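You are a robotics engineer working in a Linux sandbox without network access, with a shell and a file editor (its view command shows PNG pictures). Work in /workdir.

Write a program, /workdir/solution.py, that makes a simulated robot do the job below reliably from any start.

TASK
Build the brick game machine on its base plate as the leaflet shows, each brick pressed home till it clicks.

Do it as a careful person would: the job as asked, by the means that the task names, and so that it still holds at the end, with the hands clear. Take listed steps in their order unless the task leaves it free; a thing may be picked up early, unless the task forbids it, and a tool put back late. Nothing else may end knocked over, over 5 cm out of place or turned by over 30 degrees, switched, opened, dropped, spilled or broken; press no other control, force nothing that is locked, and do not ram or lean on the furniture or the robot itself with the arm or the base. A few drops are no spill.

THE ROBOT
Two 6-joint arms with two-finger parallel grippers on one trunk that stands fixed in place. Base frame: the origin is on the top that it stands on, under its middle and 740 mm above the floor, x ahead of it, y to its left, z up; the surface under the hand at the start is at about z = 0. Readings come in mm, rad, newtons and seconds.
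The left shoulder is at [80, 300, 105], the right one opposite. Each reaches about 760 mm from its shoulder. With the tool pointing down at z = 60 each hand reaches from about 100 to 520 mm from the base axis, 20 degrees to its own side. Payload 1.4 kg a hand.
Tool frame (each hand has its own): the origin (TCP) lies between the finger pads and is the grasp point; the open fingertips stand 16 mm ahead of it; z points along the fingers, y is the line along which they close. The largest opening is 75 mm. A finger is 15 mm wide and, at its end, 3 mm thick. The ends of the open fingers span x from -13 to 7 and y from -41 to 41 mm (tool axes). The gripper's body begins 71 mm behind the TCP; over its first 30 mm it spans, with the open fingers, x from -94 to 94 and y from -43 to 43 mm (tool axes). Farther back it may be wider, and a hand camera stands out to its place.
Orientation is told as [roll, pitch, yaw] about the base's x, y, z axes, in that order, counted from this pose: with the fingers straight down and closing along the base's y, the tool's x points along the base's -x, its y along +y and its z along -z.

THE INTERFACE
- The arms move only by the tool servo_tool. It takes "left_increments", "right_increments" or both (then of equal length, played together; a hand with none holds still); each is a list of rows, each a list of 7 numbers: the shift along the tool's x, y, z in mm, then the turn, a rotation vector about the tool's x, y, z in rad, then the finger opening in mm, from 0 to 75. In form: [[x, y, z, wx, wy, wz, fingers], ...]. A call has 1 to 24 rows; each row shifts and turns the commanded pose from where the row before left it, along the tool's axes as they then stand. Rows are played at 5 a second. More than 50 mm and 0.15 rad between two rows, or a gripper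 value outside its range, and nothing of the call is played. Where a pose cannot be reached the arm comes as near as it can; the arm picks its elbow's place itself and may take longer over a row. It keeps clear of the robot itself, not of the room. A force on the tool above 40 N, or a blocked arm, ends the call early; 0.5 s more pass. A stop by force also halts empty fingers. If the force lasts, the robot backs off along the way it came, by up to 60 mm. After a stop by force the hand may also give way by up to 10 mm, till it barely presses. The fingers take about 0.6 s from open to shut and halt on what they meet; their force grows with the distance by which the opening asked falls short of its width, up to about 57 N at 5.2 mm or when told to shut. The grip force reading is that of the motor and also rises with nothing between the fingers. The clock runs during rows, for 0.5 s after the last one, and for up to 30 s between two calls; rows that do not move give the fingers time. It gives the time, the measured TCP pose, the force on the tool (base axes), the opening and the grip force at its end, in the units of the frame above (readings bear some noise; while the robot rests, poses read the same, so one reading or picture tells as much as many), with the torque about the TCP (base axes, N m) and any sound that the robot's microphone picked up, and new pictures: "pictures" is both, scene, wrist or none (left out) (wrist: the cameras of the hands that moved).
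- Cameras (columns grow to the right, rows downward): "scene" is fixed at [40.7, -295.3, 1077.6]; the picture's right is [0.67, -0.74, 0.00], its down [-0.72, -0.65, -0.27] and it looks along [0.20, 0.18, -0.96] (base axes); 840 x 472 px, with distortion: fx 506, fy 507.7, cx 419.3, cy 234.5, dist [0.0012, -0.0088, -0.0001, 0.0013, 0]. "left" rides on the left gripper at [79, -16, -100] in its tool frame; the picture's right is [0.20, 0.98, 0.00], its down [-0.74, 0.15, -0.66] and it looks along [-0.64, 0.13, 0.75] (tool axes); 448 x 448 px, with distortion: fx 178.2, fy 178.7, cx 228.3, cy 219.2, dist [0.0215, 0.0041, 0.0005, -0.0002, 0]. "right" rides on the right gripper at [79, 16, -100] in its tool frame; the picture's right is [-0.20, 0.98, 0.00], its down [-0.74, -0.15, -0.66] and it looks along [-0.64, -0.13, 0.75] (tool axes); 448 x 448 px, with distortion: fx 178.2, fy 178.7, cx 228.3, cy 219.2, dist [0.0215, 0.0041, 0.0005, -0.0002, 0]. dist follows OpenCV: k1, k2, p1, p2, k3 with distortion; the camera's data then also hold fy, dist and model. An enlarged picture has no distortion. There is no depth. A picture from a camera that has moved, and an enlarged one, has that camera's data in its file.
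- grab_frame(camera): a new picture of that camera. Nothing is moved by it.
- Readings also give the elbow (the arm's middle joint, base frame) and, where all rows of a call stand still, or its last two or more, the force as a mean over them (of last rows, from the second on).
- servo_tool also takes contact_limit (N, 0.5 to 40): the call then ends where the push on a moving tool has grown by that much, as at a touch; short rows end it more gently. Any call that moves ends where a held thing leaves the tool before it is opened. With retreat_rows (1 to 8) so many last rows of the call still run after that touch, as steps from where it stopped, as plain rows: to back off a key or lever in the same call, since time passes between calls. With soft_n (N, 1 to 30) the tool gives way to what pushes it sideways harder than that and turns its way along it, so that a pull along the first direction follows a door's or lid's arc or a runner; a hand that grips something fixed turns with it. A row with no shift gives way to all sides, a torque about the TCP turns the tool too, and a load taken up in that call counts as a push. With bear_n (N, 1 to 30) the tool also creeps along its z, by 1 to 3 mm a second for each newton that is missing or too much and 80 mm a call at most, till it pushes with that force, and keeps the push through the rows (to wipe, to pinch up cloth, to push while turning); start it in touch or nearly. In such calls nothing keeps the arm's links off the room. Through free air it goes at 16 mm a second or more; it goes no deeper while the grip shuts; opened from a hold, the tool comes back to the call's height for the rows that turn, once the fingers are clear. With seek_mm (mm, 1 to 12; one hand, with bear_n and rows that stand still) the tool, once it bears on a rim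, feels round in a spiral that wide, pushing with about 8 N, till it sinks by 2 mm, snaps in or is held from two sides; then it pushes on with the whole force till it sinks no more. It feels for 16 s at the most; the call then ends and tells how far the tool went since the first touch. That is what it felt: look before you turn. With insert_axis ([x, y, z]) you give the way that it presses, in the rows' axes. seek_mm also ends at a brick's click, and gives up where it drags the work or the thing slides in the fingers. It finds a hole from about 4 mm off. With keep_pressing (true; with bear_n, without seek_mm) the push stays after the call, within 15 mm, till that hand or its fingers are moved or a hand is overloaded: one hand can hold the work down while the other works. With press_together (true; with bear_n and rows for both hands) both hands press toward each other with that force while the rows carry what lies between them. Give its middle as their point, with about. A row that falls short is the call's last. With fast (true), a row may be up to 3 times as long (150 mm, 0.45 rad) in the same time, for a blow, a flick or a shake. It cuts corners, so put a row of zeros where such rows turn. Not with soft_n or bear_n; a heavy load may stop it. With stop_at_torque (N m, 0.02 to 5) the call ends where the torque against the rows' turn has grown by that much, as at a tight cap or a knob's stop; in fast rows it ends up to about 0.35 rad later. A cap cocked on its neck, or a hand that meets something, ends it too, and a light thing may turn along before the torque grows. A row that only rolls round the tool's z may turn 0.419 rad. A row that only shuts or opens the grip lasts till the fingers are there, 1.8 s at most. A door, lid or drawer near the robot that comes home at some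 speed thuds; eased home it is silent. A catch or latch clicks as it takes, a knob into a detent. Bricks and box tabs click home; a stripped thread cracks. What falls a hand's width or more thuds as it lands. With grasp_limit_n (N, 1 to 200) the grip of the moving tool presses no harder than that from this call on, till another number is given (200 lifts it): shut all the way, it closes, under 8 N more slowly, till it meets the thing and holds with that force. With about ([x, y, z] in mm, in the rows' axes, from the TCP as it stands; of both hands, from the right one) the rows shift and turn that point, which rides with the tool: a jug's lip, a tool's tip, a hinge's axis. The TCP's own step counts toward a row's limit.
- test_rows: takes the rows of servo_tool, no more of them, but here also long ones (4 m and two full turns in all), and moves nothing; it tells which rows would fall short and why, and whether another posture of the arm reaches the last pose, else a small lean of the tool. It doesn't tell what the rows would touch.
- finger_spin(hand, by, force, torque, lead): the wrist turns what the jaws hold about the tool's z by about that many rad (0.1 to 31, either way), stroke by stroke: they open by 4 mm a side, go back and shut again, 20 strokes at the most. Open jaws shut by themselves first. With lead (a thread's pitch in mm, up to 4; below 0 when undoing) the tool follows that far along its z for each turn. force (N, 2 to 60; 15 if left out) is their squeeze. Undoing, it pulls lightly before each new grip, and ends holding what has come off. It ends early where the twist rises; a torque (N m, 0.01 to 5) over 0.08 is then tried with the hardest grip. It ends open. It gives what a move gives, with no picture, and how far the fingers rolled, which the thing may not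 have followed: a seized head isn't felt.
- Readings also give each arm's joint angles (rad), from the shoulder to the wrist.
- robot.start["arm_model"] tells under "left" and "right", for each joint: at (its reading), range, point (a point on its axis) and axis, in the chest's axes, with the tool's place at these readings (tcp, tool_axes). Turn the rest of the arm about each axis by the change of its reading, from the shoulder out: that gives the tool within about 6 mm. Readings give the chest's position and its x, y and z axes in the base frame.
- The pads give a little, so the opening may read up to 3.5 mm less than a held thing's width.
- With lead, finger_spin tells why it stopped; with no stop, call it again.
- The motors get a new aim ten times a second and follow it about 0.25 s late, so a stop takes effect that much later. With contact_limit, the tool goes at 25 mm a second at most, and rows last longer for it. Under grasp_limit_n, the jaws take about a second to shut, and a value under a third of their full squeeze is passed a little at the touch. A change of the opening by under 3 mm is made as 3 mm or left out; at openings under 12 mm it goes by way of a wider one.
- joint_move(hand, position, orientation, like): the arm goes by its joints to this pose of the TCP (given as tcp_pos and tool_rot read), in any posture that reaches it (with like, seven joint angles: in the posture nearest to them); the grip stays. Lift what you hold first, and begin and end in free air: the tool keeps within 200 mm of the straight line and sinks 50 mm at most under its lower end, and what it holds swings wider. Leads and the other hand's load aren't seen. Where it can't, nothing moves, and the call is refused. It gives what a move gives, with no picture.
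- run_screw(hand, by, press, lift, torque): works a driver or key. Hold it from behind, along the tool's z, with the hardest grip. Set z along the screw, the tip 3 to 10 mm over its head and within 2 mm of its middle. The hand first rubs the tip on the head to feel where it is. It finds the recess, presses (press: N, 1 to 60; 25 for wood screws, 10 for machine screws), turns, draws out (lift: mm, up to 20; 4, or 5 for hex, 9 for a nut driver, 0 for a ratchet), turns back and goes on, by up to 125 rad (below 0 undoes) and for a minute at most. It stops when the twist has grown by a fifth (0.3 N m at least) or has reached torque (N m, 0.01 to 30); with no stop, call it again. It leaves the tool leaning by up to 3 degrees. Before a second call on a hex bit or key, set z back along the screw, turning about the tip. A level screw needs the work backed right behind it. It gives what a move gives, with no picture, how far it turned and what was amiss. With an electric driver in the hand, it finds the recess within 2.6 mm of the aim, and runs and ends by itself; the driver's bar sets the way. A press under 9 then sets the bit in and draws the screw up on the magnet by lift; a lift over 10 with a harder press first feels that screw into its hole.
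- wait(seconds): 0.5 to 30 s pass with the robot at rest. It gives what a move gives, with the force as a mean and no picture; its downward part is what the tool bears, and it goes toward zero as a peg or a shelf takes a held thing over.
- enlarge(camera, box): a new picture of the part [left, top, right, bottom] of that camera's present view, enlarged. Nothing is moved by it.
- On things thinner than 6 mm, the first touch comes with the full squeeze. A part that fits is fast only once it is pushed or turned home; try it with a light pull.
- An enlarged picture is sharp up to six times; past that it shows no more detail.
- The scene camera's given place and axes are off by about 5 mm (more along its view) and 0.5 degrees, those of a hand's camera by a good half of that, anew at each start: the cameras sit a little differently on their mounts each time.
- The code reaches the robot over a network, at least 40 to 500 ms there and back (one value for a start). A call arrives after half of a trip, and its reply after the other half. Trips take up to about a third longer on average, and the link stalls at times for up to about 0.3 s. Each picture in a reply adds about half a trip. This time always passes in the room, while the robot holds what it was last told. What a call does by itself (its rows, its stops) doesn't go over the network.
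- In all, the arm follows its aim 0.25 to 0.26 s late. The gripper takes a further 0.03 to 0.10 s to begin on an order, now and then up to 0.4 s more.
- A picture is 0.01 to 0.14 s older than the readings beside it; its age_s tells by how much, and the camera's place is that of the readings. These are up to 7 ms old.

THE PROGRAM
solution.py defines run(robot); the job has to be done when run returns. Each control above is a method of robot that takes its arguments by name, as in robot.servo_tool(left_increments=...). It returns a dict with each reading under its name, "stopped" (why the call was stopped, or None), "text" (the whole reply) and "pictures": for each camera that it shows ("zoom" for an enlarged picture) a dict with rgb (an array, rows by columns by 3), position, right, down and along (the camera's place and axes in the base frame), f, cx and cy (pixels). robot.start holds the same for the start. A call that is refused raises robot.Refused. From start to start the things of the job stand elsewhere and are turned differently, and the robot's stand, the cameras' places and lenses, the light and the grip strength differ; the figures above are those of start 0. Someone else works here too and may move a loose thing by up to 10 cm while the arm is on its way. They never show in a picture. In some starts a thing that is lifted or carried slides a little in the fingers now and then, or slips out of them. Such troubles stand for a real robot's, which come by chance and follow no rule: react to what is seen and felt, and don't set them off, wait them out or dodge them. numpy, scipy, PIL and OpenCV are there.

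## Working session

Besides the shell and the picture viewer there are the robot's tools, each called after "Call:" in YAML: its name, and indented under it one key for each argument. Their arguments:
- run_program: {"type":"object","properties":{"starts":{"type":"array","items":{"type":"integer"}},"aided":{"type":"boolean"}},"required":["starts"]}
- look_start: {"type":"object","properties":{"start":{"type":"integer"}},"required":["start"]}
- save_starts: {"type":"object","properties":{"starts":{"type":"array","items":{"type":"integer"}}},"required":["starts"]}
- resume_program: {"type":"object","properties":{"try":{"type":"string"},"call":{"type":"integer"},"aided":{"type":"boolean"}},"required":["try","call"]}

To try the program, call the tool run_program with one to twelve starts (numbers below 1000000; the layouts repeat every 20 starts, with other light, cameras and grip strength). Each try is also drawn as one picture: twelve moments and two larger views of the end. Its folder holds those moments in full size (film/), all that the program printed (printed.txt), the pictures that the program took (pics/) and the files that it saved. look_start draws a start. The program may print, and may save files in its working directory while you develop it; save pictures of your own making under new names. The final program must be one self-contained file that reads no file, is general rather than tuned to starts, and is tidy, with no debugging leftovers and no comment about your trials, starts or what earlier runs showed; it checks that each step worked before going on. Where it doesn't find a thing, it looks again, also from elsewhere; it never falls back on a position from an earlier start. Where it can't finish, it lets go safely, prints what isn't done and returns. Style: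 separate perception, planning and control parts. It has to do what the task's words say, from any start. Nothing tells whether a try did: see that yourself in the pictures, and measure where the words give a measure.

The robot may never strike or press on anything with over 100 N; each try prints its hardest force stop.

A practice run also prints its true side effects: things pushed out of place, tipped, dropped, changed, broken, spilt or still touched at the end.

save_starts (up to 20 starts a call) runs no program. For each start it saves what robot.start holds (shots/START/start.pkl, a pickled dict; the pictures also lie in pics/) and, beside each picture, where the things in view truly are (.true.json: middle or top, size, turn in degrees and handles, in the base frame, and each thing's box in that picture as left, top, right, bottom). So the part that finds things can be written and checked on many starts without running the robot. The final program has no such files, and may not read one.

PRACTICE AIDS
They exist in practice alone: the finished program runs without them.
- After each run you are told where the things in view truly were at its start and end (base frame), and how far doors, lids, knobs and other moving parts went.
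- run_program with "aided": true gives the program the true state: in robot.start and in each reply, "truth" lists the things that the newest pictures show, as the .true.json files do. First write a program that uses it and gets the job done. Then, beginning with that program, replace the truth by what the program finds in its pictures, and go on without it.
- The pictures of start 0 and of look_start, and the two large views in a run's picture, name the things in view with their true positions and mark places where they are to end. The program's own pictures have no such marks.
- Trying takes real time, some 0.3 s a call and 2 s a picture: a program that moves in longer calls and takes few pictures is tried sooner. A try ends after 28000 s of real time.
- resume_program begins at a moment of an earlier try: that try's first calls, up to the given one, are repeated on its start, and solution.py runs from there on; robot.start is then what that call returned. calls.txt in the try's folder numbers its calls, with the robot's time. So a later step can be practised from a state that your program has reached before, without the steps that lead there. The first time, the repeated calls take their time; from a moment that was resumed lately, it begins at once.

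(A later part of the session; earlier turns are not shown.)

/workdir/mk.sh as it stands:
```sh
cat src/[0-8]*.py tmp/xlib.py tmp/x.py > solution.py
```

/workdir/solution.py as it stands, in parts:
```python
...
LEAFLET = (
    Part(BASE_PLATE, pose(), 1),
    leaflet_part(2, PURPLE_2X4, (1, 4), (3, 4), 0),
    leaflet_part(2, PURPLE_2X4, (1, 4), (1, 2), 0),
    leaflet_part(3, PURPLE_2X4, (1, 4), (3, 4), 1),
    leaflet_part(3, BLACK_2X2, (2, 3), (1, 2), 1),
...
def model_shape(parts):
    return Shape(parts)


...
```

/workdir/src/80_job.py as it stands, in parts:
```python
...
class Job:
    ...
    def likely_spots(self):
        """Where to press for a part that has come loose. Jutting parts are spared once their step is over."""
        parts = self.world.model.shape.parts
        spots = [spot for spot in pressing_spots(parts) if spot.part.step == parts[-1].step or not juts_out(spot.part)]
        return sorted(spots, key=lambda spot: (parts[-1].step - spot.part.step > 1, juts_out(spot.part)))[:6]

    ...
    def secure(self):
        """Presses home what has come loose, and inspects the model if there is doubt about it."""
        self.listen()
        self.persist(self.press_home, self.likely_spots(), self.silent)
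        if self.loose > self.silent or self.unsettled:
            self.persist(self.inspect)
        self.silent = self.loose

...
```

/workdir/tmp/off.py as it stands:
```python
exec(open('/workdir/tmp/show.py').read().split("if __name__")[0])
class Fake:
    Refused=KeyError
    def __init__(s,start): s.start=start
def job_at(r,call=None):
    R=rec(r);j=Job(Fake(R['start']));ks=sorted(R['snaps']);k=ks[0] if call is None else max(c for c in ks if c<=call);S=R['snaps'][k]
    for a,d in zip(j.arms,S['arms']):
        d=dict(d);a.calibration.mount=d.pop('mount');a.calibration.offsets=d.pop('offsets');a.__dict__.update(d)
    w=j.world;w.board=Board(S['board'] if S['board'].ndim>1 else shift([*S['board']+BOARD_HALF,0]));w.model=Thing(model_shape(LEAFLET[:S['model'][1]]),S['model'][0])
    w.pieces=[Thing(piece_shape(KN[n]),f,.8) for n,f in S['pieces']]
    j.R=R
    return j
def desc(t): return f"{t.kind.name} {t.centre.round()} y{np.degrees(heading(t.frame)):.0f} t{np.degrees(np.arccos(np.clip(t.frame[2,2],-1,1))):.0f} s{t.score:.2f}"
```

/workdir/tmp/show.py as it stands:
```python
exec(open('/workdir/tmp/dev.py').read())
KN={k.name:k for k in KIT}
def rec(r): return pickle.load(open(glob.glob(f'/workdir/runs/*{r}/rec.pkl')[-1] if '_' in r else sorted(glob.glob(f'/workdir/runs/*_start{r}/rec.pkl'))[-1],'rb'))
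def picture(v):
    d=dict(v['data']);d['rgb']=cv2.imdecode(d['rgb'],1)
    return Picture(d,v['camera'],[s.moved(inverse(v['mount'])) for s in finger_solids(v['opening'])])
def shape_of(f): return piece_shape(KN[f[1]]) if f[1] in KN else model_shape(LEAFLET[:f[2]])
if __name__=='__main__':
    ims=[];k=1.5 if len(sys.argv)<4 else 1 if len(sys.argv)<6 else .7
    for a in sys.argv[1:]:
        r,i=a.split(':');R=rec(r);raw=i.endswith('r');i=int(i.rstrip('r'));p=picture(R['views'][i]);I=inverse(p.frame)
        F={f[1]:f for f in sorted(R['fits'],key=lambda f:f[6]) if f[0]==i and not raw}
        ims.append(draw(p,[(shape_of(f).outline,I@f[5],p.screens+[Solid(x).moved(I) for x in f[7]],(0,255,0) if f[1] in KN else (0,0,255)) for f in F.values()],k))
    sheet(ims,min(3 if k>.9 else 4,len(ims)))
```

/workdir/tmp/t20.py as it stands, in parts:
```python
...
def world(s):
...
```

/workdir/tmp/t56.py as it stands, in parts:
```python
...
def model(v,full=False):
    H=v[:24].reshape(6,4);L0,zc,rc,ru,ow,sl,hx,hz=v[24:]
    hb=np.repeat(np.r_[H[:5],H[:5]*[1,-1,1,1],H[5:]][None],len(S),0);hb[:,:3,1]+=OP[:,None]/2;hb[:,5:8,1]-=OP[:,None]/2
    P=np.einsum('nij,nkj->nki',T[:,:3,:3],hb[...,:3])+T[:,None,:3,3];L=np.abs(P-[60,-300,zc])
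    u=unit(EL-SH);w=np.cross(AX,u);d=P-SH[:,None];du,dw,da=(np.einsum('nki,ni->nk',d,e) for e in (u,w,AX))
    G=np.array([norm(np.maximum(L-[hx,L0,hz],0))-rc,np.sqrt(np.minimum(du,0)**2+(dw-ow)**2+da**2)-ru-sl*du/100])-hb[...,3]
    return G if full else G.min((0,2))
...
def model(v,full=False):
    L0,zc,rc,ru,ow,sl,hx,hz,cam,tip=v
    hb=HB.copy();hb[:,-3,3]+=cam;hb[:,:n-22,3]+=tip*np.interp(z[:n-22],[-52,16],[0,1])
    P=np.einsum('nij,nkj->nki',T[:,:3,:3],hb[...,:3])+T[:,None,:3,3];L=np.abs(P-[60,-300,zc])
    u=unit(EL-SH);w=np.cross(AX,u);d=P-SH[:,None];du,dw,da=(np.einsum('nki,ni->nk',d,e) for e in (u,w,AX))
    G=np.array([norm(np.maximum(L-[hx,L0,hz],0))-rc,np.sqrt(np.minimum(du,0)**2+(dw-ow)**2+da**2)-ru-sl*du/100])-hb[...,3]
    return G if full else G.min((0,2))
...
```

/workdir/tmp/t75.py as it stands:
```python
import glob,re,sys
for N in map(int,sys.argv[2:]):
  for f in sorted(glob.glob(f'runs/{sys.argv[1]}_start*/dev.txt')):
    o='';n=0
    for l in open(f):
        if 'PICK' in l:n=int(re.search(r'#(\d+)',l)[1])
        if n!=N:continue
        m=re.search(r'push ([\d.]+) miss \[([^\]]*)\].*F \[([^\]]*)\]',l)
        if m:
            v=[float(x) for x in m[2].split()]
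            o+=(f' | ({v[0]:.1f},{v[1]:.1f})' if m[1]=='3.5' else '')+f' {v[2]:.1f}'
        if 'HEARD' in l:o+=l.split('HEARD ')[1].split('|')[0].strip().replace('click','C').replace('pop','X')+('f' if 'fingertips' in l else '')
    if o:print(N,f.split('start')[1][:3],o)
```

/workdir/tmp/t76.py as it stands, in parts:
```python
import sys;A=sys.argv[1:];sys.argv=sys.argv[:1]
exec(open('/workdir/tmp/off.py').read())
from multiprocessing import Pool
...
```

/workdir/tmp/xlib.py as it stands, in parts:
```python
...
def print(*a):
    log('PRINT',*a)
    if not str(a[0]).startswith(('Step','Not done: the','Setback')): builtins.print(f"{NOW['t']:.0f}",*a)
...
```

```bash
cd /workdir
sh mk.sh; python3 -c "import ast;ast.parse(open('solution.py').read())"; rm -rf tmp/src_040; cp -r src tmp/src_040; python3 - <<'EOF'
import sys
exec(open('/workdir/tmp/off.py').read())
j=job_at('037_start319')
for n in range(1,19):
    j.world.model.shape=model_shape(LEAFLET[:n]);print(n-1,[(LEAFLET.index(s.part),s.top[:2].round().tolist()) for s in j.likely_spots()])
EOF
```

```text
0 []
1 [(1, [0.0, 16.0]), (1, [-16.0, 16.0]), (1, [16.0, 16.0])]
2 [(2, [0.0, -16.0]), (2, [-16.0, -16.0]), (2, [16.0, -16.0]), (1, [0.0, 16.0]), (1, [-16.0, 16.0]), (1, [16.0, 16.0])]
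3 [(3, [0.0, 16.0]), (3, [-16.0, 16.0]), (3, [16.0, 16.0]), (2, [0.0, -16.0]), (2, [-16.0, -16.0]), (2, [16.0, -16.0])]
4 [(4, [0.0, -16.0]), (4, [-8.0, -16.0]), (4, [8.0, -16.0]), (3, [0.0, 16.0]), (3, [-16.0, 16.0]), (3, [16.0, 16.0])]
5 [(5, [-24.0, -16.0]), (5, [-24.0, -24.0]), (5, [-24.0, -8.0]), (4, [0.0, -16.0]), (4, [-8.0, -16.0]), (4, [8.0, -16.0])]
6 [(6, [24.0, -16.0]), (6, [24.0, -24.0]), (6, [24.0, -8.0]), (5, [-24.0, -16.0]), (5, [-24.0, -24.0]), (5, [-24.0, -8.0])]
7 [(7, [-16.0, 0.0]), (7, [-16.0, -16.0]), (7, [-16.0, 16.0]), (6, [24.0, -16.0]), (6, [24.0, -24.0]), (6, [24.0, -8.0])]
8 [(8, [16.0, 0.0]), (8, [16.0, -16.0]), (8, [16.0, 16.0]), (7, [-16.0, 0.0]), (7, [-16.0, -16.0]), (7, [-16.0, 16.0])]
9 [(9, [0.0, 24.0]), (9, [-16.0, 24.0]), (9, [16.0, 24.0]), (8, [16.0, 0.0]), (8, [16.0, -16.0]), (7, [-16.0, 0.0])]
10 [(10, [0.0, 8.0]), (10, [-16.0, 8.0]), (10, [16.0, 8.0]), (9, [0.0, 24.0]), (9, [-16.0, 24.0]), (9, [16.0, 24.0])]
11 [(11, [-0.0, -24.0]), (11, [-16.0, -24.0]), (11, [16.0, -24.0]), (10, [0.0, 8.0]), (10, [-16.0, 8.0]), (10, [16.0, 8.0])]
12 [(11, [-0.0, -24.0]), (11, [-16.0, -24.0]), (11, [16.0, -24.0]), (12, [8.0, -40.0]), (12, [24.0, -40.0]), (10, [0.0, 8.0])]
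13 [(11, [-0.0, -24.0]), (11, [-16.0, -24.0]), (11, [16.0, -24.0]), (13, [-24.0, -40.0]), (12, [8.0, -40.0]), (12, [24.0, -40.0])]
14 [(14, [0.0, 16.0]), (14, [-16.0, 16.0]), (14, [16.0, 16.0]), (11, [-0.0, -24.0]), (11, [-16.0, -24.0]), (11, [16.0, -24.0])]
15 [(15, [0.0, 24.0]), (15, [-16.0, 24.0]), (15, [16.0, 24.0]), (11, [-0.0, -24.0]), (11, [-16.0, -24.0]), (11, [16.0, -24.0])]
16 [(16, [0.0, 8.0]), (16, [-16.0, 8.0]), (16, [16.0, 8.0]), (15, [0.0, 24.0]), (15, [-16.0, 24.0]), (15, [16.0, 24.0])]
17 [(17, [0.0, 16.0]), (17, [-16.0, 16.0]), (17, [16.0, 16.0])]
```

Call:
run_program:
  starts: [400,405,406,407,409,410,412,413,414,415,417,418]

```text
start 400: the program ran to its end; ended at 1892 s after 1316 calls; force stops 0; side effects: none; picture: runs/040_start400/film.png
truly, at the start (base frame, mm): grey base plate middle [312.0, -235.0, 14.0], turned -80.0 degrees; purple two-by-four brick middle [379.0, 136.0, 21.0], turned 146.0 degrees; purple two-by-four brick middle [501.0, 166.0, 21.0], turned -173.0 degrees; black two-by-two brick middle [336.0, -119.0, 21.0], turned 75.0 degrees; purple two-by-four brick middle [506.0, 18.0, 21.0], turned 79.0 degrees; purple one-by-two brick middle [89.0, -455.0, 12.0], turned 110.0 degrees; purple two-by-four brick middle [486.0, -87.0, 21.0], turned -148.0 degrees; purple two-by-four brick middle [216.0, 164.0, 17.0], turned -91.0 degrees; purple one-by-four brick middle [229.0, -538.0, 21.0], turned 55.0 degrees; teal two-by-four sloped brick middle [368.0, -458.0, 21.0], turned 128.0 degrees; black two-by-four building plate middle [387.0, -106.0, 14.0], turned -88.0 degrees; red round brick middle [211.0, 17.0, 8.0], turned 88.0 degrees; white one-by-two building plate middle [156.0, -57.0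, 5.0], turned -43.0 degrees; teal two-by-four brick middle [371.0, -546.0, 21.0], turned -122.0 degrees; purple one-by-four brick middle [261.0, -129.0, 21.0], turned 0.0 degrees; yellow two-by-four brick middle [474.0, -476.0, 21.0], turned 86.0 degrees
truly, at the end (base frame, mm): grey base plate middle [324.0, -228.0, 14.0], turned -80.0 degrees; purple two-by-four brick middle [309.0, -231.0, 27.0], turned 100.0 degrees; purple two-by-four brick middle [327.0, -244.0, 66.0], turned -170.0 degrees; black two-by-two brick middle [309.0, -231.0, 46.0], turned 100.0 degrees; purple two-by-four brick middle [322.0, -213.0, 66.0], turned -170.0 degrees; purple one-by-two brick middle [313.0, -255.0, 46.0], turned 10.0 degrees; teal two-by-four sloped brick middle [325.0, -228.0, 85.0], turned -170.0 degrees; black two-by-four building plate middle [293.0, -234.0, 78.0], turned -80.0 degrees; red round brick middle [281.0, -212.0, 91.0], turned 115.0 degrees; white one-by-two building plate middle [288.0, -251.0, 85.0], turned -80.0 degrees; teal two-by-four brick middle [340.0, -225.0, 104.0], turned -80.0 degrees; yellow two-by-four brick middle [325.0, -228.0, 123.0], turned 100.0 degrees; purple two-by-four building plate middle [341.0, -225.0, 136.0], turned 100.0 degrees; beige project board middle [376.0, -216.0, 5.0], turned -90.0 degrees
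built 17 t 1892 cpu 239

start 405: the program ran to its end; ended at 1624 s after 1211 calls; force stops 0; side effects: none; picture: runs/040_start405/film.png
truly, at the start (base frame, mm): grey base plate middle [318.0, 129.0, 14.0], turned -75.0 degrees; purple two-by-four brick middle [338.0, 477.0, 21.0], turned -67.0 degrees; purple two-by-four brick middle [346.0, 247.0, 21.0], turned -149.0 degrees; black two-by-two brick middle [490.0, 382.0, 16.0], turned 90.0 degrees; purple two-by-four brick middle [335.0, 378.0, 21.0], turned 37.0 degrees; purple one-by-two brick middle [90.0, -126.0, 12.0], turned -175.0 degrees; purple one-by-two brick middle [98.0, -48.0, 12.0], turned -1.0 degrees; purple two-by-four brick middle [454.0, 214.0, 21.0], turned -125.0 degrees; purple two-by-four brick middle [239.0, 484.0, 21.0], turned 179.0 degrees; purple one-by-four brick middle [241.0, -182.0, 21.0], turned -68.0 degrees; teal two-by-four sloped brick middle [343.0, -267.0, 21.0], turned -124.0 degrees; black two-by-four building plate middle [336.0, -65.0, 14.0], turned -88.0 degrees; red round brick middle [140.0, 156.0, 12.0], turned -12.0 degrees; white one-by-two building plate middle [166.0, 299.0, 11.0], turned 58.0 degrees; teal two-by-four brick middle [312.0, -177.0, 21.0], turned -119.0 degrees; purple one-by-four brick middle [187.0, 130.0, 21.0], turned -105.0 degrees
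truly, at the end (base frame, mm): grey base plate middle [332.0, 134.0, 14.0], turned -77.0 degrees; purple two-by-four brick middle [328.0, 150.0, 66.0], turned -167.0 degrees; purple two-by-four brick middle [316.0, 131.0, 27.0], turned -77.0 degrees; black two-by-two brick middle [316.0, 131.0, 46.0], turned 102.0 degrees; purple two-by-four brick middle [347.0, 138.0, 27.0], turned -77.0 degrees; purple one-by-two brick middle [321.0, 107.0, 46.0], turned -168.0 degrees; purple one-by-two brick middle [311.0, 154.0, 46.0], turned 12.0 degrees; purple two-by-four brick middle [335.0, 119.0, 66.0], turned 12.0 degrees; purple two-by-four brick middle [347.0, 138.0, 46.0], turned 103.0 degrees; purple one-by-four brick middle [355.0, 139.0, 123.0], turned -77.0 degrees; teal two-by-four sloped brick middle [332.0, 134.0, 85.0], turned -168.0 degrees; black two-by-four building plate middle [301.0, 127.0, 78.0], turned -78.0 degrees; red round brick middle [288.0, 149.0, 91.0], turned -22.0 degrees; white one-by-two building plate middle [296.0, 110.0, 85.0], turned -78.0 degrees; teal two-by-four brick middle [348.0, 138.0, 104.0], turned -77.0 degrees; purple one-by-four brick middle [355.0, 139.0, 85.0], turned -78.0 degrees
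built 17 t 1624 cpu 171

start 406: the program ran to its end; ended at 1928 s after 1380 calls; force stops 0; side effects: none; picture: runs/040_start406/film.png
truly, at the start (base frame, mm): grey base plate middle [271.0, -157.0, 14.0], turned -178.0 degrees; purple two-by-four brick middle [481.0, 171.0, 19.0], turned -112.0 degrees; purple two-by-four brick middle [341.0, 217.0, 21.0], turned -137.0 degrees; black two-by-two brick middle [292.0, -36.0, 21.0], turned -127.0 degrees; purple two-by-four brick middle [392.0, 293.0, 17.0], turned 1.0 degrees; purple one-by-two brick middle [249.0, -450.0, 21.0], turned -39.0 degrees; purple one-by-two brick middle [137.0, -86.0, 12.0], turned -26.0 degrees; purple two-by-four brick middle [403.0, -129.0, 21.0], turned 18.0 degrees; purple two-by-four brick middle [272.0, 98.0, 21.0], turned 92.0 degrees; purple one-by-four brick middle [177.0, -417.0, 21.0], turned 120.0 degrees; teal two-by-four sloped brick middle [286.0, -373.0, 21.0], turned 27.0 degrees; black two-by-four building plate middle [345.0, -301.0, 14.0], turned -169.0 degrees; red round brick middle [161.0, -235.0, 8.0], turned -92.0 degrees; white one-by-two building plate middle [196.0, 225.0, 14.0], turned 168.0 degrees; teal two-by-four brick middle [271.0, -271.0, 21.0], turned 93.0 degrees; purple one-by-four brick middle [81.0, 146.0, 12.0], turned -159.0 degrees
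truly, at the end (base frame, mm): grey base plate middle [275.0, -157.0, 14.0], turned -178.0 degrees; purple two-by-four brick middle [275.0, -173.0, 66.0], turned -178.0 degrees; purple two-by-four brick middle [291.0, -156.0, 46.0], turned 92.0 degrees; purple two-by-four brick middle [274.0, -141.0, 66.0], turned -178.0 degrees; purple one-by-two brick middle [258.0, -133.0, 46.0], turned 2.0 degrees; purple two-by-four brick middle [291.0, -156.0, 27.0], turned 92.0 degrees; purple two-by-four brick middle [259.0, -157.0, 27.0], turned 92.0 degrees; purple one-by-four brick middle [299.0, -156.0, 85.0], turned -88.0 degrees; teal two-by-four sloped brick middle [275.0, -157.0, 85.0], turned -178.0 degrees; black two-by-four building plate middle [243.0, -158.0, 78.0], turned -88.0 degrees; red round brick middle [234.0, -134.0, 91.0], turned 71.0 degrees; white one-by-two building plate middle [235.0, -174.0, 85.0], turned 92.0 degrees; teal two-by-four brick middle [291.0, -156.0, 104.0], turned -88.0 degrees; purple one-by-four brick middle [299.0, -156.0, 123.0], turned -88.0 degrees; yellow two-by-four brick middle [275.0, -157.0, 123.0], turned 92.0 degrees; purple two-by-four building plate middle [291.0, -156.0, 136.0], turned -88.0 degrees
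built 17 t 1928 cpu 211

start 407: the program ran to its end; ended at 1319 s after 1054 calls; force stops 0; side effects: none; picture: runs/040_start407/film.png
truly, at the start (base frame, mm): grey base plate middle [383.0, 57.0, 14.0], turned -72.0 degrees; purple two-by-four brick middle [446.0, 385.0, 21.0], turned 73.0 degrees; purple two-by-four brick middle [336.0, 501.0, 16.0], turned 178.0 degrees; black two-by-two brick middle [375.0, 184.0, 21.0], turned 111.0 degrees; purple two-by-four brick middle [482.0, 464.0, 21.0], turned 151.0 degrees; purple one-by-two brick middle [258.0, -248.0, 21.0], turned 93.0 degrees; purple one-by-two brick middle [132.0, 6.0, 12.0], turned -158.0 degrees; purple two-by-four brick middle [474.0, 280.0, 21.0], turned 66.0 degrees; purple two-by-four brick middle [351.0, 297.0, 21.0], turned -132.0 degrees; purple one-by-four brick middle [111.0, -152.0, 12.0], turned -98.0 degrees; teal two-by-four sloped brick middle [445.0, -173.0, 21.0], turned -172.0 degrees; black two-by-four building plate middle [378.0, -66.0, 14.0], turned -89.0 degrees; red round brick middle [227.0, 112.0, 21.0], turned 77.0 degrees; white one-by-two building plate middle [245.0, 34.0, 14.0], turned -85.0 degrees; teal two-by-four brick middle [314.0, -65.0, 21.0], turned 92.0 degrees; purple one-by-four brick middle [233.0, 160.0, 21.0], turned 166.0 degrees
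truly, at the end (base frame, mm): grey base plate middle [383.0, 65.0, 14.0], turned -72.0 degrees; purple two-by-four brick middle [367.0, 60.0, 27.0], turned 108.0 degrees; purple two-by-four brick middle [388.0, 50.0, 66.0], turned 18.0 degrees; black two-by-two brick middle [367.0, 60.0, 46.0], turned 108.0 degrees; purple two-by-four brick middle [398.0, 70.0, 46.0], turned 108.0 degrees; purple one-by-two brick middle [360.0, 83.0, 46.0], turned -162.0 degrees; purple two-by-four brick middle [378.0, 80.0, 66.0], turned 18.0 degrees; purple two-by-four brick middle [398.0, 70.0, 27.0], turned 108.0 degrees; purple one-by-four brick middle [405.0, 73.0, 123.0], turned -72.0 degrees; teal two-by-four sloped brick middle [383.0, 65.0, 85.0], turned -162.0 degrees; black two-by-four building plate middle [352.0, 55.0, 78.0], turned -72.0 degrees; red round brick middle [337.0, 76.0, 91.0], turned 137.0 degrees; white one-by-two building plate middle [349.0, 38.0, 85.0], turned -72.0 degrees; teal two-by-four brick middle [398.0, 70.0, 104.0], turned 108.0 degrees; purple one-by-four brick middle [405.0, 73.0, 85.0], turned 108.0 degrees; yellow two-by-four brick middle [383.0, 65.0, 123.0], turned 108.0 degrees
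built 17 t 1319 cpu 143

start 409: the program ran to its end; ended at 1395 s after 1173 calls; force stops 0; side effects: none; picture: runs/040_start409/film.png
truly, at the start (base frame, mm): grey base plate middle [362.0, -28.0, 14.0], turned 39.0 degrees; purple two-by-four brick middle [371.0, 323.0, 21.0], turned 16.0 degrees; purple two-by-four brick middle [473.0, 171.0, 21.0], turned 75.0 degrees; black two-by-two brick middle [367.0, 101.0, 21.0], turned -92.0 degrees; purple two-by-four brick middle [523.0, 305.0, 21.0], turned 62.0 degrees; purple one-by-two brick middle [243.0, -346.0, 21.0], turned -141.0 degrees; purple one-by-two brick middle [191.0, -85.0, 12.0], turned -126.0 degrees; purple two-by-four brick middle [513.0, -108.0, 21.0], turned -97.0 degrees; purple two-by-four brick middle [326.0, 210.0, 21.0], turned 168.0 degrees; purple one-by-four brick middle [207.0, -430.0, 17.0], turned 130.0 degrees; teal two-by-four sloped brick middle [410.0, -349.0, 21.0], turned -46.0 degrees; black two-by-four building plate middle [406.0, -166.0, 14.0], turned 74.0 degrees; red round brick middle [135.0, 144.0, 12.0], turned -172.0 degrees; white one-by-two building plate middle [138.0, -135.0, 5.0], turned -75.0 degrees; teal two-by-four brick middle [318.0, -173.0, 21.0], turned 155.0 degrees; purple one-by-four brick middle [179.0, 106.0, 12.0], turned -170.0 degrees
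truly, at the end (base frame, mm): grey base plate middle [362.0, -22.0, 14.0], turned 39.0 degrees; purple two-by-four brick middle [350.0, -32.0, 27.0], turned 129.0 degrees; purple two-by-four brick middle [375.0, -12.0, 46.0], turned 129.0 degrees; black two-by-two brick middle [350.0, -32.0, 46.0], turned -51.0 degrees; purple two-by-four brick middle [373.0, -34.0, 66.0], turned 39.0 degrees; purple one-by-two brick middle [335.0, -13.0, 46.0], turned -141.0 degrees; purple two-by-four brick middle [352.0, -10.0, 66.0], turned -141.0 degrees; purple two-by-four brick middle [375.0, -12.0, 27.0], turned 129.0 degrees; purple one-by-four brick middle [381.0, -7.0, 123.0], turned -51.0 degrees; teal two-by-four sloped brick middle [363.0, -22.0, 85.0], turned -141.0 degrees; black two-by-four building plate middle [338.0, -42.0, 78.0], turned 129.0 degrees; red round brick middle [317.0, -28.0, 91.0], turned 68.0 degrees; white one-by-two building plate middle [342.0, -60.0, 85.0], turned 129.0 degrees; teal two-by-four brick middle [375.0, -12.0, 104.0], turned 129.0 degrees; purple one-by-four brick middle [381.0, -7.0, 85.0], turned 129.0 degrees; yellow two-by-four brick middle [363.0, -22.0, 123.0], turned -51.0 degrees
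built 17 t 1395 cpu 169

start 410: the program ran to its end; ended at 1867 s after 1164 calls; force stops 0; side effects: none; picture: runs/040_start410/film.png
truly, at the start (base frame, mm): grey base plate middle [349.0, -151.0, 14.0], turned -106.0 degrees; purple two-by-four brick middle [539.0, 191.0, 18.0], turned -43.0 degrees; purple two-by-four brick middle [314.0, 91.0, 21.0], turned 52.0 degrees; black two-by-two brick middle [269.0, 275.0, 21.0], turned -37.0 degrees; purple two-by-four brick middle [503.0, 275.0, 21.0], turned -19.0 degrees; purple one-by-two brick middle [215.0, -193.0, 18.0], turned 144.0 degrees; purple two-by-four brick middle [446.0, -5.0, 21.0], turned -127.0 degrees; purple two-by-four brick middle [407.0, 293.0, 19.0], turned 96.0 degrees; purple one-by-four brick middle [211.0, -354.0, 18.0], turned -162.0 degrees; teal two-by-four sloped brick middle [312.0, -401.0, 21.0], turned -177.0 degrees; black two-by-four building plate middle [443.0, -359.0, 14.0], turned -84.0 degrees; red round brick middle [197.0, 86.0, 12.0], turned 88.0 degrees; white one-by-two building plate middle [102.0, 147.0, 5.0], turned -172.0 degrees; teal two-by-four brick middle [365.0, -52.0, 21.0], turned -165.0 degrees; purple one-by-four brick middle [145.0, 44.0, 12.0], turned 134.0 degrees; yellow two-by-four brick middle [375.0, -398.0, 21.0], turned 96.0 degrees
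truly, at the end (base frame, mm): grey base plate middle [361.0, -145.0, 14.0], turned -101.0 degrees; purple two-by-four brick middle [358.0, -161.0, 66.0], turned -11.0 degrees; purple two-by-four brick middle [377.0, -148.0, 27.0], turned 79.0 degrees; black two-by-two brick middle [345.0, -142.0, 46.0], turned -101.0 degrees; purple two-by-four brick middle [377.0, -148.0, 46.0], turned -101.0 degrees; purple one-by-two brick middle [350.0, -118.0, 46.0], turned 169.0 degrees; purple one-by-two brick middle [341.0, -165.0, 46.0], turned 169.0 degrees; purple two-by-four brick middle [345.0, -142.0, 27.0], turned -101.0 degrees; purple two-by-four brick middle [364.0, -129.0, 66.0], turned -11.0 degrees; purple one-by-four brick middle [385.0, -150.0, 123.0], turned -101.0 degrees; teal two-by-four sloped brick middle [361.0, -145.0, 85.0], turned 169.0 degrees; black two-by-four building plate middle [330.0, -139.0, 78.0], turned -101.0 degrees; red round brick middle [327.0, -114.0, 91.0], turned 6.0 degrees; white one-by-two building plate middle [319.0, -153.0, 85.0], turned 79.0 degrees; teal two-by-four brick middle [377.0, -148.0, 104.0], turned -101.0 degrees; purple one-by-four brick middle [385.0, -150.0, 85.0], turned 79.0 degrees
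built 17 t 1867 cpu 185

start 412: the program ran to its end; ended at 1732 s after 1224 calls; force stops 0; side effects: none; picture: runs/040_start412/film.png
truly, at the start (base frame, mm): grey base plate middle [336.0, -84.0, 14.0], turned 91.0 degrees; purple two-by-four brick middle [371.0, 117.0, 21.0], turned 85.0 degrees; black two-by-two brick middle [385.0, -165.0, 21.0], turned -162.0 degrees; purple two-by-four brick middle [459.0, 239.0, 21.0], turned -48.0 degrees; purple one-by-two brick middle [243.0, -485.0, 21.0], turned -126.0 degrees; purple two-by-four brick middle [458.0, -121.0, 21.0], turned -173.0 degrees; purple two-by-four brick middle [322.0, 104.0, 21.0], turned 92.0 degrees; purple one-by-four brick middle [146.0, -349.0, 12.0], turned -105.0 degrees; teal two-by-four sloped brick middle [396.0, -444.0, 21.0], turned 95.0 degrees; black two-by-four building plate middle [472.0, -405.0, 14.0], turned -63.0 degrees; red round brick middle [144.0, 189.0, 12.0], turned 52.0 degrees; teal two-by-four brick middle [321.0, -266.0, 21.0], turned 93.0 degrees; purple one-by-four brick middle [124.0, 78.0, 12.0], turned 135.0 degrees; yellow two-by-four brick middle [311.0, -191.0, 21.0], turned -168.0 degrees; purple two-by-four building plate middle [372.0, 210.0, 14.0], turned -30.0 degrees; beige project board middle [375.0, -115.0, 5.0], turned -90.0 degrees
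truly, at the end (base frame, mm): grey base plate middle [338.0, -82.0, 14.0], turned 94.0 degrees; purple two-by-four brick middle [322.0, -83.0, 27.0], turned -86.0 degrees; purple two-by-four brick middle [339.0, -98.0, 66.0], turned 4.0 degrees; purple two-by-four brick middle [354.0, -81.0, 46.0], turned -86.0 degrees; purple one-by-two brick middle [324.0, -107.0, 46.0], turned 4.0 degrees; purple two-by-four brick middle [354.0, -81.0, 27.0], turned -86.0 degrees; purple two-by-four brick middle [337.0, -66.0, 66.0], turned -176.0 degrees; purple one-by-four brick middle [362.0, -80.0, 123.0], turned -86.0 degrees; teal two-by-four sloped brick middle [338.0, -82.0, 85.0], turned -176.0 degrees; black two-by-four building plate middle [306.0, -84.0, 78.0], turned -86.0 degrees; red round brick middle [297.0, -61.0, 91.0], turned -103.0 degrees; white one-by-two building plate middle [299.0, -100.0, 85.0], turned 94.0 degrees; teal two-by-four brick middle [354.0, -81.0, 104.0], turned 94.0 degrees; purple one-by-four brick middle [362.0, -80.0, 85.0], turned 94.0 degrees; yellow two-by-four brick middle [339.0, -82.0, 123.0], turned -86.0 degrees; purple two-by-four building plate middle [355.0, -81.0, 136.0], turned 94.0 degrees
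built 17 t 1732 cpu 155

start 413: the program ran to its end; ended at 1794 s after 1282 calls; force stops 0; side effects: none; picture: runs/040_start413/film.png
truly, at the start (base frame, mm): grey base plate middle [399.0, 40.0, 14.0], turned -32.0 degrees; purple two-by-four brick middle [330.0, 429.0, 21.0], turned -58.0 degrees; purple two-by-four brick middle [394.0, 280.0, 21.0], turned 76.0 degrees; black two-by-two brick middle [325.0, 324.0, 21.0], turned -135.0 degrees; purple two-by-four brick middle [247.0, 432.0, 21.0], turned -155.0 degrees; purple one-by-two brick middle [215.0, -273.0, 17.0], turned -33.0 degrees; purple one-by-two brick middle [205.0, -91.0, 8.0], turned 59.0 degrees; purple two-by-four brick middle [485.0, 227.0, 21.0], turned -4.0 degrees; purple two-by-four brick middle [489.0, 410.0, 21.0], turned -135.0 degrees; purple one-by-four brick middle [235.0, -338.0, 21.0], turned 79.0 degrees; teal two-by-four sloped brick middle [320.0, -214.0, 21.0], turned 0.0 degrees; black two-by-four building plate middle [432.0, -225.0, 14.0], turned 180.0 degrees; red round brick middle [309.0, 197.0, 21.0], turned 166.0 degrees; white one-by-two building plate middle [200.0, 160.0, 5.0], turned 30.0 degrees; teal two-by-four brick middle [321.0, -116.0, 21.0], turned 93.0 degrees; purple one-by-four brick middle [279.0, 153.0, 21.0], turned -22.0 degrees
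truly, at the end (base frame, mm): grey base plate middle [409.0, 48.0, 14.0], turned -33.0 degrees; purple two-by-four brick middle [422.0, 39.0, 46.0], turned -123.0 degrees; purple two-by-four brick middle [395.0, 56.0, 27.0], turned 57.0 degrees; black two-by-two brick middle [395.0, 56.0, 46.0], turned -123.0 degrees; purple two-by-four brick middle [422.0, 39.0, 27.0], turned 57.0 degrees; purple one-by-two brick middle [408.0, 77.0, 46.0], turned -33.0 degrees; purple one-by-two brick middle [382.0, 36.0, 46.0], turned -33.0 degrees; purple two-by-four brick middle [417.0, 61.0, 66.0], turned -33.0 degrees; purple two-by-four brick middle [400.0, 34.0, 66.0], turned 147.0 degrees; purple one-by-four brick middle [429.0, 35.0, 123.0], turned -123.0 degrees; teal two-by-four sloped brick middle [409.0, 48.0, 85.0], turned 147.0 degrees; black two-by-four building plate middle [382.0, 65.0, 78.0], turned -123.0 degrees; red round brick middle [388.0, 89.0, 91.0], turned 175.0 degrees; white one-by-two building plate middle [366.0, 56.0, 85.0], turned 57.0 degrees; teal two-by-four brick middle [422.0, 39.0, 104.0], turned 57.0 degrees; purple one-by-four brick middle [429.0, 35.0, 85.0], turned 57.0 degrees
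built 17 t 1794 cpu 184

start 414: the program ran to its end; ended at 2186 s after 1420 calls; force stops 0; side effects: none; picture: runs/040_start414/film.png
truly, at the start (base frame, mm): grey base plate middle [382.0, -222.0, 14.0], turned -18.0 degrees; purple two-by-four brick middle [320.0, 88.0, 21.0], turned 54.0 degrees; purple two-by-four brick middle [382.0, -112.0, 21.0], turned 82.0 degrees; black two-by-two brick middle [395.0, 35.0, 21.0], turned -146.0 degrees; purple two-by-four brick middle [473.0, 82.0, 21.0], turned 143.0 degrees; purple one-by-two brick middle [192.0, -554.0, 12.0], turned 143.0 degrees; purple one-by-two brick middle [218.0, -268.0, 8.0], turned 104.0 degrees; purple two-by-four brick middle [484.0, -18.0, 21.0], turned 118.0 degrees; purple two-by-four brick middle [326.0, -7.0, 21.0], turned 93.0 degrees; purple one-by-four brick middle [99.0, -515.0, 12.0], turned -52.0 degrees; teal two-by-four sloped brick middle [447.0, -551.0, 21.0], turned 9.0 degrees; black two-by-four building plate middle [479.0, -465.0, 14.0], turned 163.0 degrees; red round brick middle [258.0, -155.0, 21.0], turned -152.0 degrees; white one-by-two building plate middle [150.0, -291.0, 5.0], turned 11.0 degrees; teal two-by-four brick middle [395.0, -313.0, 21.0], turned 3.0 degrees; purple one-by-four brick middle [205.0, -24.0, 8.0], turned 84.0 degrees
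truly, at the end (base frame, mm): grey base plate middle [383.0, -228.0, 14.0], turned -19.0 degrees; purple two-by-four brick middle [398.0, -233.0, 46.0], turned -109.0 degrees; purple two-by-four brick middle [368.0, -223.0, 27.0], turned 71.0 degrees; black two-by-two brick middle [368.0, -223.0, 46.0], turned 161.0 degrees; purple two-by-four brick middle [378.0, -243.0, 66.0], turned 161.0 degrees; purple one-by-two brick middle [376.0, -200.0, 46.0], turned -19.0 degrees; purple one-by-two brick middle [360.0, -245.0, 46.0], turned -19.0 degrees; purple two-by-four brick middle [388.0, -213.0, 66.0], turned 161.0 degrees; purple two-by-four brick middle [398.0, -233.0, 27.0], turned 71.0 degrees; purple one-by-four brick middle [406.0, -236.0, 85.0], turned 71.0 degrees; teal two-by-four sloped brick middle [383.0, -228.0, 85.0], turned 161.0 degrees; black two-by-four building plate middle [353.0, -217.0, 78.0], turned -109.0 degrees; red round brick middle [353.0, -192.0, 91.0], turned -169.0 degrees; white one-by-two building plate middle [340.0, -230.0, 85.0], turned -109.0 degrees; teal two-by-four brick middle [399.0, -233.0, 104.0], turned 71.0 degrees; purple one-by-four brick middle [406.0, -236.0, 123.0], turned -109.0 degrees
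built 17 t 2185 cpu 220

start 415: the program ran to its end; ended at 1771 s after 1152 calls; force stops 0; side effects: none; picture: runs/040_start415/film.png
truly, at the start (base frame, mm): grey base plate middle [349.0, 38.0, 14.0], turned 94.0 degrees; purple two-by-four brick middle [529.0, 269.0, 20.0], turned -13.0 degrees; purple two-by-four brick middle [385.0, 379.0, 21.0], turned -17.0 degrees; black two-by-two brick middle [372.0, 125.0, 21.0], turned 55.0 degrees; purple two-by-four brick middle [383.0, 282.0, 21.0], turned 41.0 degrees; purple one-by-two brick middle [288.0, -392.0, 21.0], turned 28.0 degrees; purple one-by-two brick middle [156.0, 140.0, 12.0], turned -151.0 degrees; purple two-by-four brick middle [460.0, -23.0, 21.0], turned -61.0 degrees; purple two-by-four brick middle [398.0, 186.0, 21.0], turned -167.0 degrees; purple one-by-four brick middle [228.0, -357.0, 21.0], turned -99.0 degrees; teal two-by-four sloped brick middle [317.0, -291.0, 21.0], turned -5.0 degrees; black two-by-four building plate middle [360.0, -176.0, 14.0], turned -143.0 degrees; red round brick middle [141.0, 232.0, 12.0], turned -72.0 degrees; white one-by-two building plate middle [187.0, 0.0, 5.0], turned -112.0 degrees; teal two-by-four brick middle [370.0, -258.0, 21.0], turned -80.0 degrees; purple one-by-four brick middle [217.0, 193.0, 19.0], turned 22.0 degrees
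truly, at the end (base frame, mm): grey base plate middle [328.0, 42.0, 14.0], turned 89.0 degrees; purple two-by-four brick middle [328.0, 26.0, 66.0], turned 179.0 degrees; purple two-by-four brick middle [344.0, 41.0, 27.0], turned -91.0 degrees; black two-by-two brick middle [312.0, 42.0, 46.0], turned -1.0 degrees; purple two-by-four brick middle [344.0, 41.0, 46.0], turned -91.0 degrees; purple one-by-two brick middle [313.0, 66.0, 46.0], turned 179.0 degrees; purple two-by-four brick middle [312.0, 42.0, 27.0], turned -91.0 degrees; purple two-by-four brick middle [329.0, 58.0, 66.0], turned 179.0 degrees; purple one-by-four brick middle [352.0, 41.0, 85.0], turned 89.0 degrees; teal two-by-four sloped brick middle [328.0, 42.0, 85.0], turned 179.0 degrees; black two-by-four building plate middle [296.0, 42.0, 78.0], turned -91.0 degrees; red round brick middle [289.0, 66.0, 91.0], turned 154.0 degrees; white one-by-two building plate middle [288.0, 26.0, 85.0], turned -90.0 degrees; teal two-by-four brick middle [344.0, 41.0, 104.0], turned 89.0 degrees; purple one-by-four brick middle [352.0, 41.0, 123.0], turned -91.0 degrees; yellow two-by-four brick middle [328.0, 42.0, 123.0], turned 89.0 degrees
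built 17 t 1771 cpu 175

start 417: the program ran to its end; ended at 1681 s after 1295 calls; force stops 0; side effects: none; picture: runs/040_start417/film.png
truly, at the start (base frame, mm): grey base plate middle [371.0, -239.0, 14.0], turned 160.0 degrees; purple two-by-four brick middle [338.0, 85.0, 21.0], turned -150.0 degrees; purple two-by-four brick middle [451.0, 192.0, 19.0], turned -65.0 degrees; black two-by-two brick middle [314.0, -114.0, 21.0], turned -57.0 degrees; purple two-by-four brick middle [516.0, 83.0, 21.0], turned 101.0 degrees; purple one-by-two brick middle [309.0, -589.0, 21.0], turned 92.0 degrees; purple one-by-two brick middle [277.0, -394.0, 21.0], turned -106.0 degrees; purple two-by-four brick middle [498.0, -55.0, 21.0], turned 77.0 degrees; purple two-by-four brick middle [260.0, 212.0, 17.0], turned -45.0 degrees; purple one-by-four brick middle [119.0, -494.0, 12.0], turned 75.0 degrees; teal two-by-four sloped brick middle [459.0, -472.0, 21.0], turned 173.0 degrees; black two-by-four building plate middle [336.0, -373.0, 14.0], turned 73.0 degrees; red round brick middle [209.0, 122.0, 8.0], turned 90.0 degrees; teal two-by-four brick middle [404.0, -59.0, 21.0], turned -3.0 degrees; purple one-by-four brick middle [209.0, 34.0, 18.0], turned 138.0 degrees; yellow two-by-four brick middle [388.0, -541.0, 21.0], turned -140.0 degrees
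truly, at the end (base frame, mm): grey base plate middle [375.0, -244.0, 14.0], turned 156.0 degrees; purple two-by-four brick middle [390.0, -250.0, 27.0], turned -114.0 degrees; purple two-by-four brick middle [369.0, -258.0, 66.0], turned -24.0 degrees; black two-by-two brick middle [361.0, -237.0, 46.0], turned -114.0 degrees; purple two-by-four brick middle [390.0, -250.0, 46.0], turned 66.0 degrees; purple one-by-two brick middle [351.0, -259.0, 46.0], turned 156.0 degrees; purple one-by-two brick middle [370.0, -215.0, 46.0], turned -25.0 degrees; purple two-by-four brick middle [360.0, -237.0, 27.0], turned 66.0 degrees; purple two-by-four brick middle [382.0, -229.0, 66.0], turned 156.0 degrees; purple one-by-four brick middle [397.0, -253.0, 85.0], turned -114.0 degrees; teal two-by-four sloped brick middle [375.0, -243.0, 85.0], turned 156.0 degrees; black two-by-four building plate middle [346.0, -230.0, 78.0], turned 66.0 degrees; red round brick middle [349.0, -205.0, 91.0], turned 40.0 degrees; white one-by-two building plate middle [332.0, -242.0, 85.0], turned 66.0 degrees; teal two-by-four brick middle [390.0, -250.0, 104.0], turned 66.0 degrees; purple one-by-four brick middle [397.0, -253.0, 123.0], turned 66.0 degrees
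built 17 t 1681 cpu 221

start 418: the program ran to its end; ended at 1414 s after 1091 calls; force stops 0; side effects: none; picture: runs/040_start418/film.png
truly, at the start (base frame, mm): grey base plate middle [272.0, -10.0, 14.0], turned 105.0 degrees; purple two-by-four brick middle [268.0, 194.0, 21.0], turned 41.0 degrees; purple two-by-four brick middle [423.0, 291.0, 21.0], turned -172.0 degrees; black two-by-two brick middle [348.0, 171.0, 21.0], turned 120.0 degrees; purple two-by-four brick middle [341.0, 287.0, 21.0], turned 113.0 degrees; purple one-by-two brick middle [250.0, -364.0, 21.0], turned -106.0 degrees; purple one-by-two brick middle [61.0, -126.0, 12.0], turned -17.0 degrees; purple two-by-four brick middle [431.0, 169.0, 21.0], turned -170.0 degrees; purple two-by-four brick middle [313.0, 376.0, 20.0], turned -69.0 degrees; purple one-by-four brick middle [184.0, -303.0, 21.0], turned 110.0 degrees; teal two-by-four sloped brick middle [312.0, -354.0, 21.0], turned 139.0 degrees; black two-by-four building plate middle [435.0, -291.0, 14.0], turned -22.0 degrees; teal two-by-four brick middle [277.0, -189.0, 21.0], turned -50.0 degrees; purple one-by-four brick middle [189.0, 137.0, 21.0], turned 83.0 degrees; yellow two-by-four brick middle [356.0, -200.0, 21.0], turned -38.0 degrees; purple two-by-four building plate middle [217.0, 351.0, 14.0], turned 50.0 degrees
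truly, at the end (base frame, mm): grey base plate middle [274.0, -7.0, 14.0], turned 106.0 degrees; purple two-by-four brick middle [289.0, -3.0, 27.0], turned -74.0 degrees; purple two-by-four brick middle [289.0, -3.0, 46.0], turned 106.0 degrees; black two-by-two brick middle [258.0, -12.0, 46.0], turned -164.0 degrees; purple two-by-four brick middle [258.0, -12.0, 27.0], turned 106.0 degrees; purple one-by-two brick middle [252.0, 11.0, 46.0], turned 16.0 degrees; purple one-by-two brick middle [265.0, -35.0, 46.0], turned -164.0 degrees; purple two-by-four brick middle [269.0, 8.0, 66.0], turned -164.0 degrees; purple two-by-four brick middle [278.0, -23.0, 66.0], turned -164.0 degrees; teal two-by-four sloped brick middle [274.0, -7.0, 85.0], turned -164.0 degrees; black two-by-four building plate middle [243.0, -16.0, 78.0], turned 106.0 degrees; red round brick middle [229.0, 4.0, 91.0], turned 84.0 degrees; white one-by-two building plate middle [240.0, -34.0, 85.0], turned -74.0 degrees; teal two-by-four brick middle [289.0, -3.0, 104.0], turned 106.0 degrees; yellow two-by-four brick middle [274.0, -7.0, 123.0], turned -74.0 degrees; purple two-by-four building plate middle [289.0, -3.0, 136.0], turned -74.0 degrees
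built 17 t 1414 cpu 163
```

```bash
cd /workdir; python3 tmp/sm.py 040
```

```text
040_400: 1R6ppCpp 2R6pppppp2ppppppCF 3R4ppppCF 4R4pppp3ppppCF 5R> 5R4pCpp 6R>(look) 6L> 6R13pppppppCpXCF(insp) 7R5ppppCF 8L> 8R7pppCF 9R5ppCpp 10R7pppC 11R6pppp3pCpp 12R5ppppCf! 13R>{DROP}(look) 13R> 13R4pCppf! 14R5ppppCF 15R4ppCpp 16R6pCpp 17R4ppCpp(insp) T 1882
040_405: 1L5ppppCF 2L6ppCpp 3L6ppCpp 4L13ppCpp 5L6pppCpp 6L4pCpp 7L5ppCpp 8L> 8R4ppCpp 9L4pppCpp 10R14ppCpp 11L5ppppCF 12L> 12L5p5pppCppf! 13L5p3pppCppf! 14L6pppCpp 15L6ppppppCpp 16R> 16L4pppppCF 17L7ppppCp(insp) T 1609
040_406: 1R(look){lie} 1R5ppCpp 2R4ppppCF 3L6ppCpp 4R4pppp2pppp2ppppp13ppppppCF 5L4ppCpp 6R{fingers did not come into line} 6R4pppppCF 7L3ppppCF 8L> 8R4ppppCF 9R4ppCpp 10R> 10R5ppppCF 11R6pCpp 12L> 12R3X1pppppCpCF(insp) 13R> 13L> 13R6ppCppf! 14R5ppppCF 15L6ppCpp 16R4ppCpp 17R{fingers did not come into line} 17R3ppppCF(insp) T 1917
040_407: 1L2ppppCF 2L4ppCpp 3L5ppCpp 4L4ppCpp 5L5pppppCF 6R4ppCpp 7L4ppCpp 8L4ppppCF 9L6pppCpp 10R4ppCpp 11L5ppCpp 12L4ppCppf! 13L5ppCppf! 14L7ppCpp 15L5ppppCF 16R5ppppCF 17L4ppCpp(insp) T 1301
040_409: 1L5ppCpp 2L6ppCpp 3L5ppCpp 4L3ppppCF 5L6pppp4ppCpp 6R> 6R4pCpp 7R5ppCpp 8L5ppppCF 9L6ppppCF 10R> 10R4ppCpp 11R4ppCpp 12R> 12R5ppppCFf! 13R7p6ppCppf! 14R9ppCpp 15R3ppCpp 16R5ppCpp 17L> 17R3ppCpp(insp) T 1387
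040_410: 1R5ppCpp 2R6ppppCF 3L8ppCpp 4L13ppppCF 5R5ppppCF 6R> 6R4ppppCF 7L6ppCpp 8L> 8R5ppCpp 9R4ppCpp 10R4ppppCF 11R8ppCpp 12R7pCppf! 13R6pCppf! 14R6ppCpp 15R5ppCpp 16R6ppppCF 17R4pppCpp(insp) T 1857
040_412: 1R4ppCpp 2R6ppppCF 3L6ppCpp 4R5ppCpp 5L5pCpp 6R7ppCpp 7R4ppCpp 8L7ppppCF 9R5ppCpp 10R4ppCpp 11R7ppppCF 12R4p6ppppCFf! 13R4p5pp3pp4ppp3ppp6ppppCFf! 14R4ppppCF 15R5pppppCF 16R4pppCpp 17L5ppppCF(insp) T 1717
040_413: 1L8ppCpp 2L5ppppCF 3L5ppCpp 4L5ppCpp 5R> 5L4ppCpp 6R> 6R7pppp5ppCpp 7L5ppCpp 8L> 8R6ppCpp 9L5ppCpp 10R> 10L4pppCF 11R> 11L8pCpp 12L{fingers did not come into line} 12L3pCppf! 13L6p4pCppf! 14L5ppCpp 15R8ppCpp 16R> 16L6ppppCF 17L7pppCpp(insp) T 1779
040_414: 1R5ppppCF 2R5ppp4ppCpp 3R{fingers did not come into line} 3R(look){lie} 3R6ppppCF 4R3ppCpp 5R4pCpp 6R> 6R> . 7R6ppppppCXFf!f!f!f!f!CF(insp) 8R7ppCpp 9R9pppCpp 10R> 10R4ppCpp 11R6ppCpp 12R> 12R2X1pppppCFCF(insp) 13R5pCppf! 14R3ppppCF 15R> 15R5ppppCF 16R4ppppCF 17L> 17R4ppppCF(insp) T 2174
040_415: 1L4ppCpp 2R7ppppC 3L5ppCpp 4L6pXpCCF(insp) 5R4ppCpp 6R8ppCpp 7L4ppCpp 8L> 8R4ppppC 9R6ppCpp 10R> 10L4ppppCF 11R6ppCpp 12R4p4pppCppf! 13L4p5ppCppf! 14R4ppppCF 15L3ppCpp 16R5ppppCF 17L7ppCpp(insp) T 1749
040_417: 1R4ppCpp 2R4ppCpp 3L> 3R5ppCpp 4R4pppp4ppCpp 5R11pppppC 6RX4ppCppf!f!f!CF(insp) 7L> 7R5ppCpp 8L> 8R5ppppCF 9R5pppCpp 10R4ppppCF 11R5ppppCF 12R4ppCppf! 13R> 13R4pCppf! 14R5ppCpp 15R2ppCpp 16R{fingers did not come into line} 16R6ppCpp 17L> 17R3pppCpp(insp) T 1672
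040_418: 1L8ppCpp 2L4ppCpp 3L5ppCpp 4L5ppCpp 5R5ppCpp 6R> 6R5ppCpp 7L6ppCpp 8L5ppppCF 9L4pppCpp 10R4ppCpp 11R5ppCpp 12L> 12L5pppppf!CFf! 13L4ppCppf! . 15R5ppCpp 16R6ppCpp 17L4pppppCF(insp) T 1402
```

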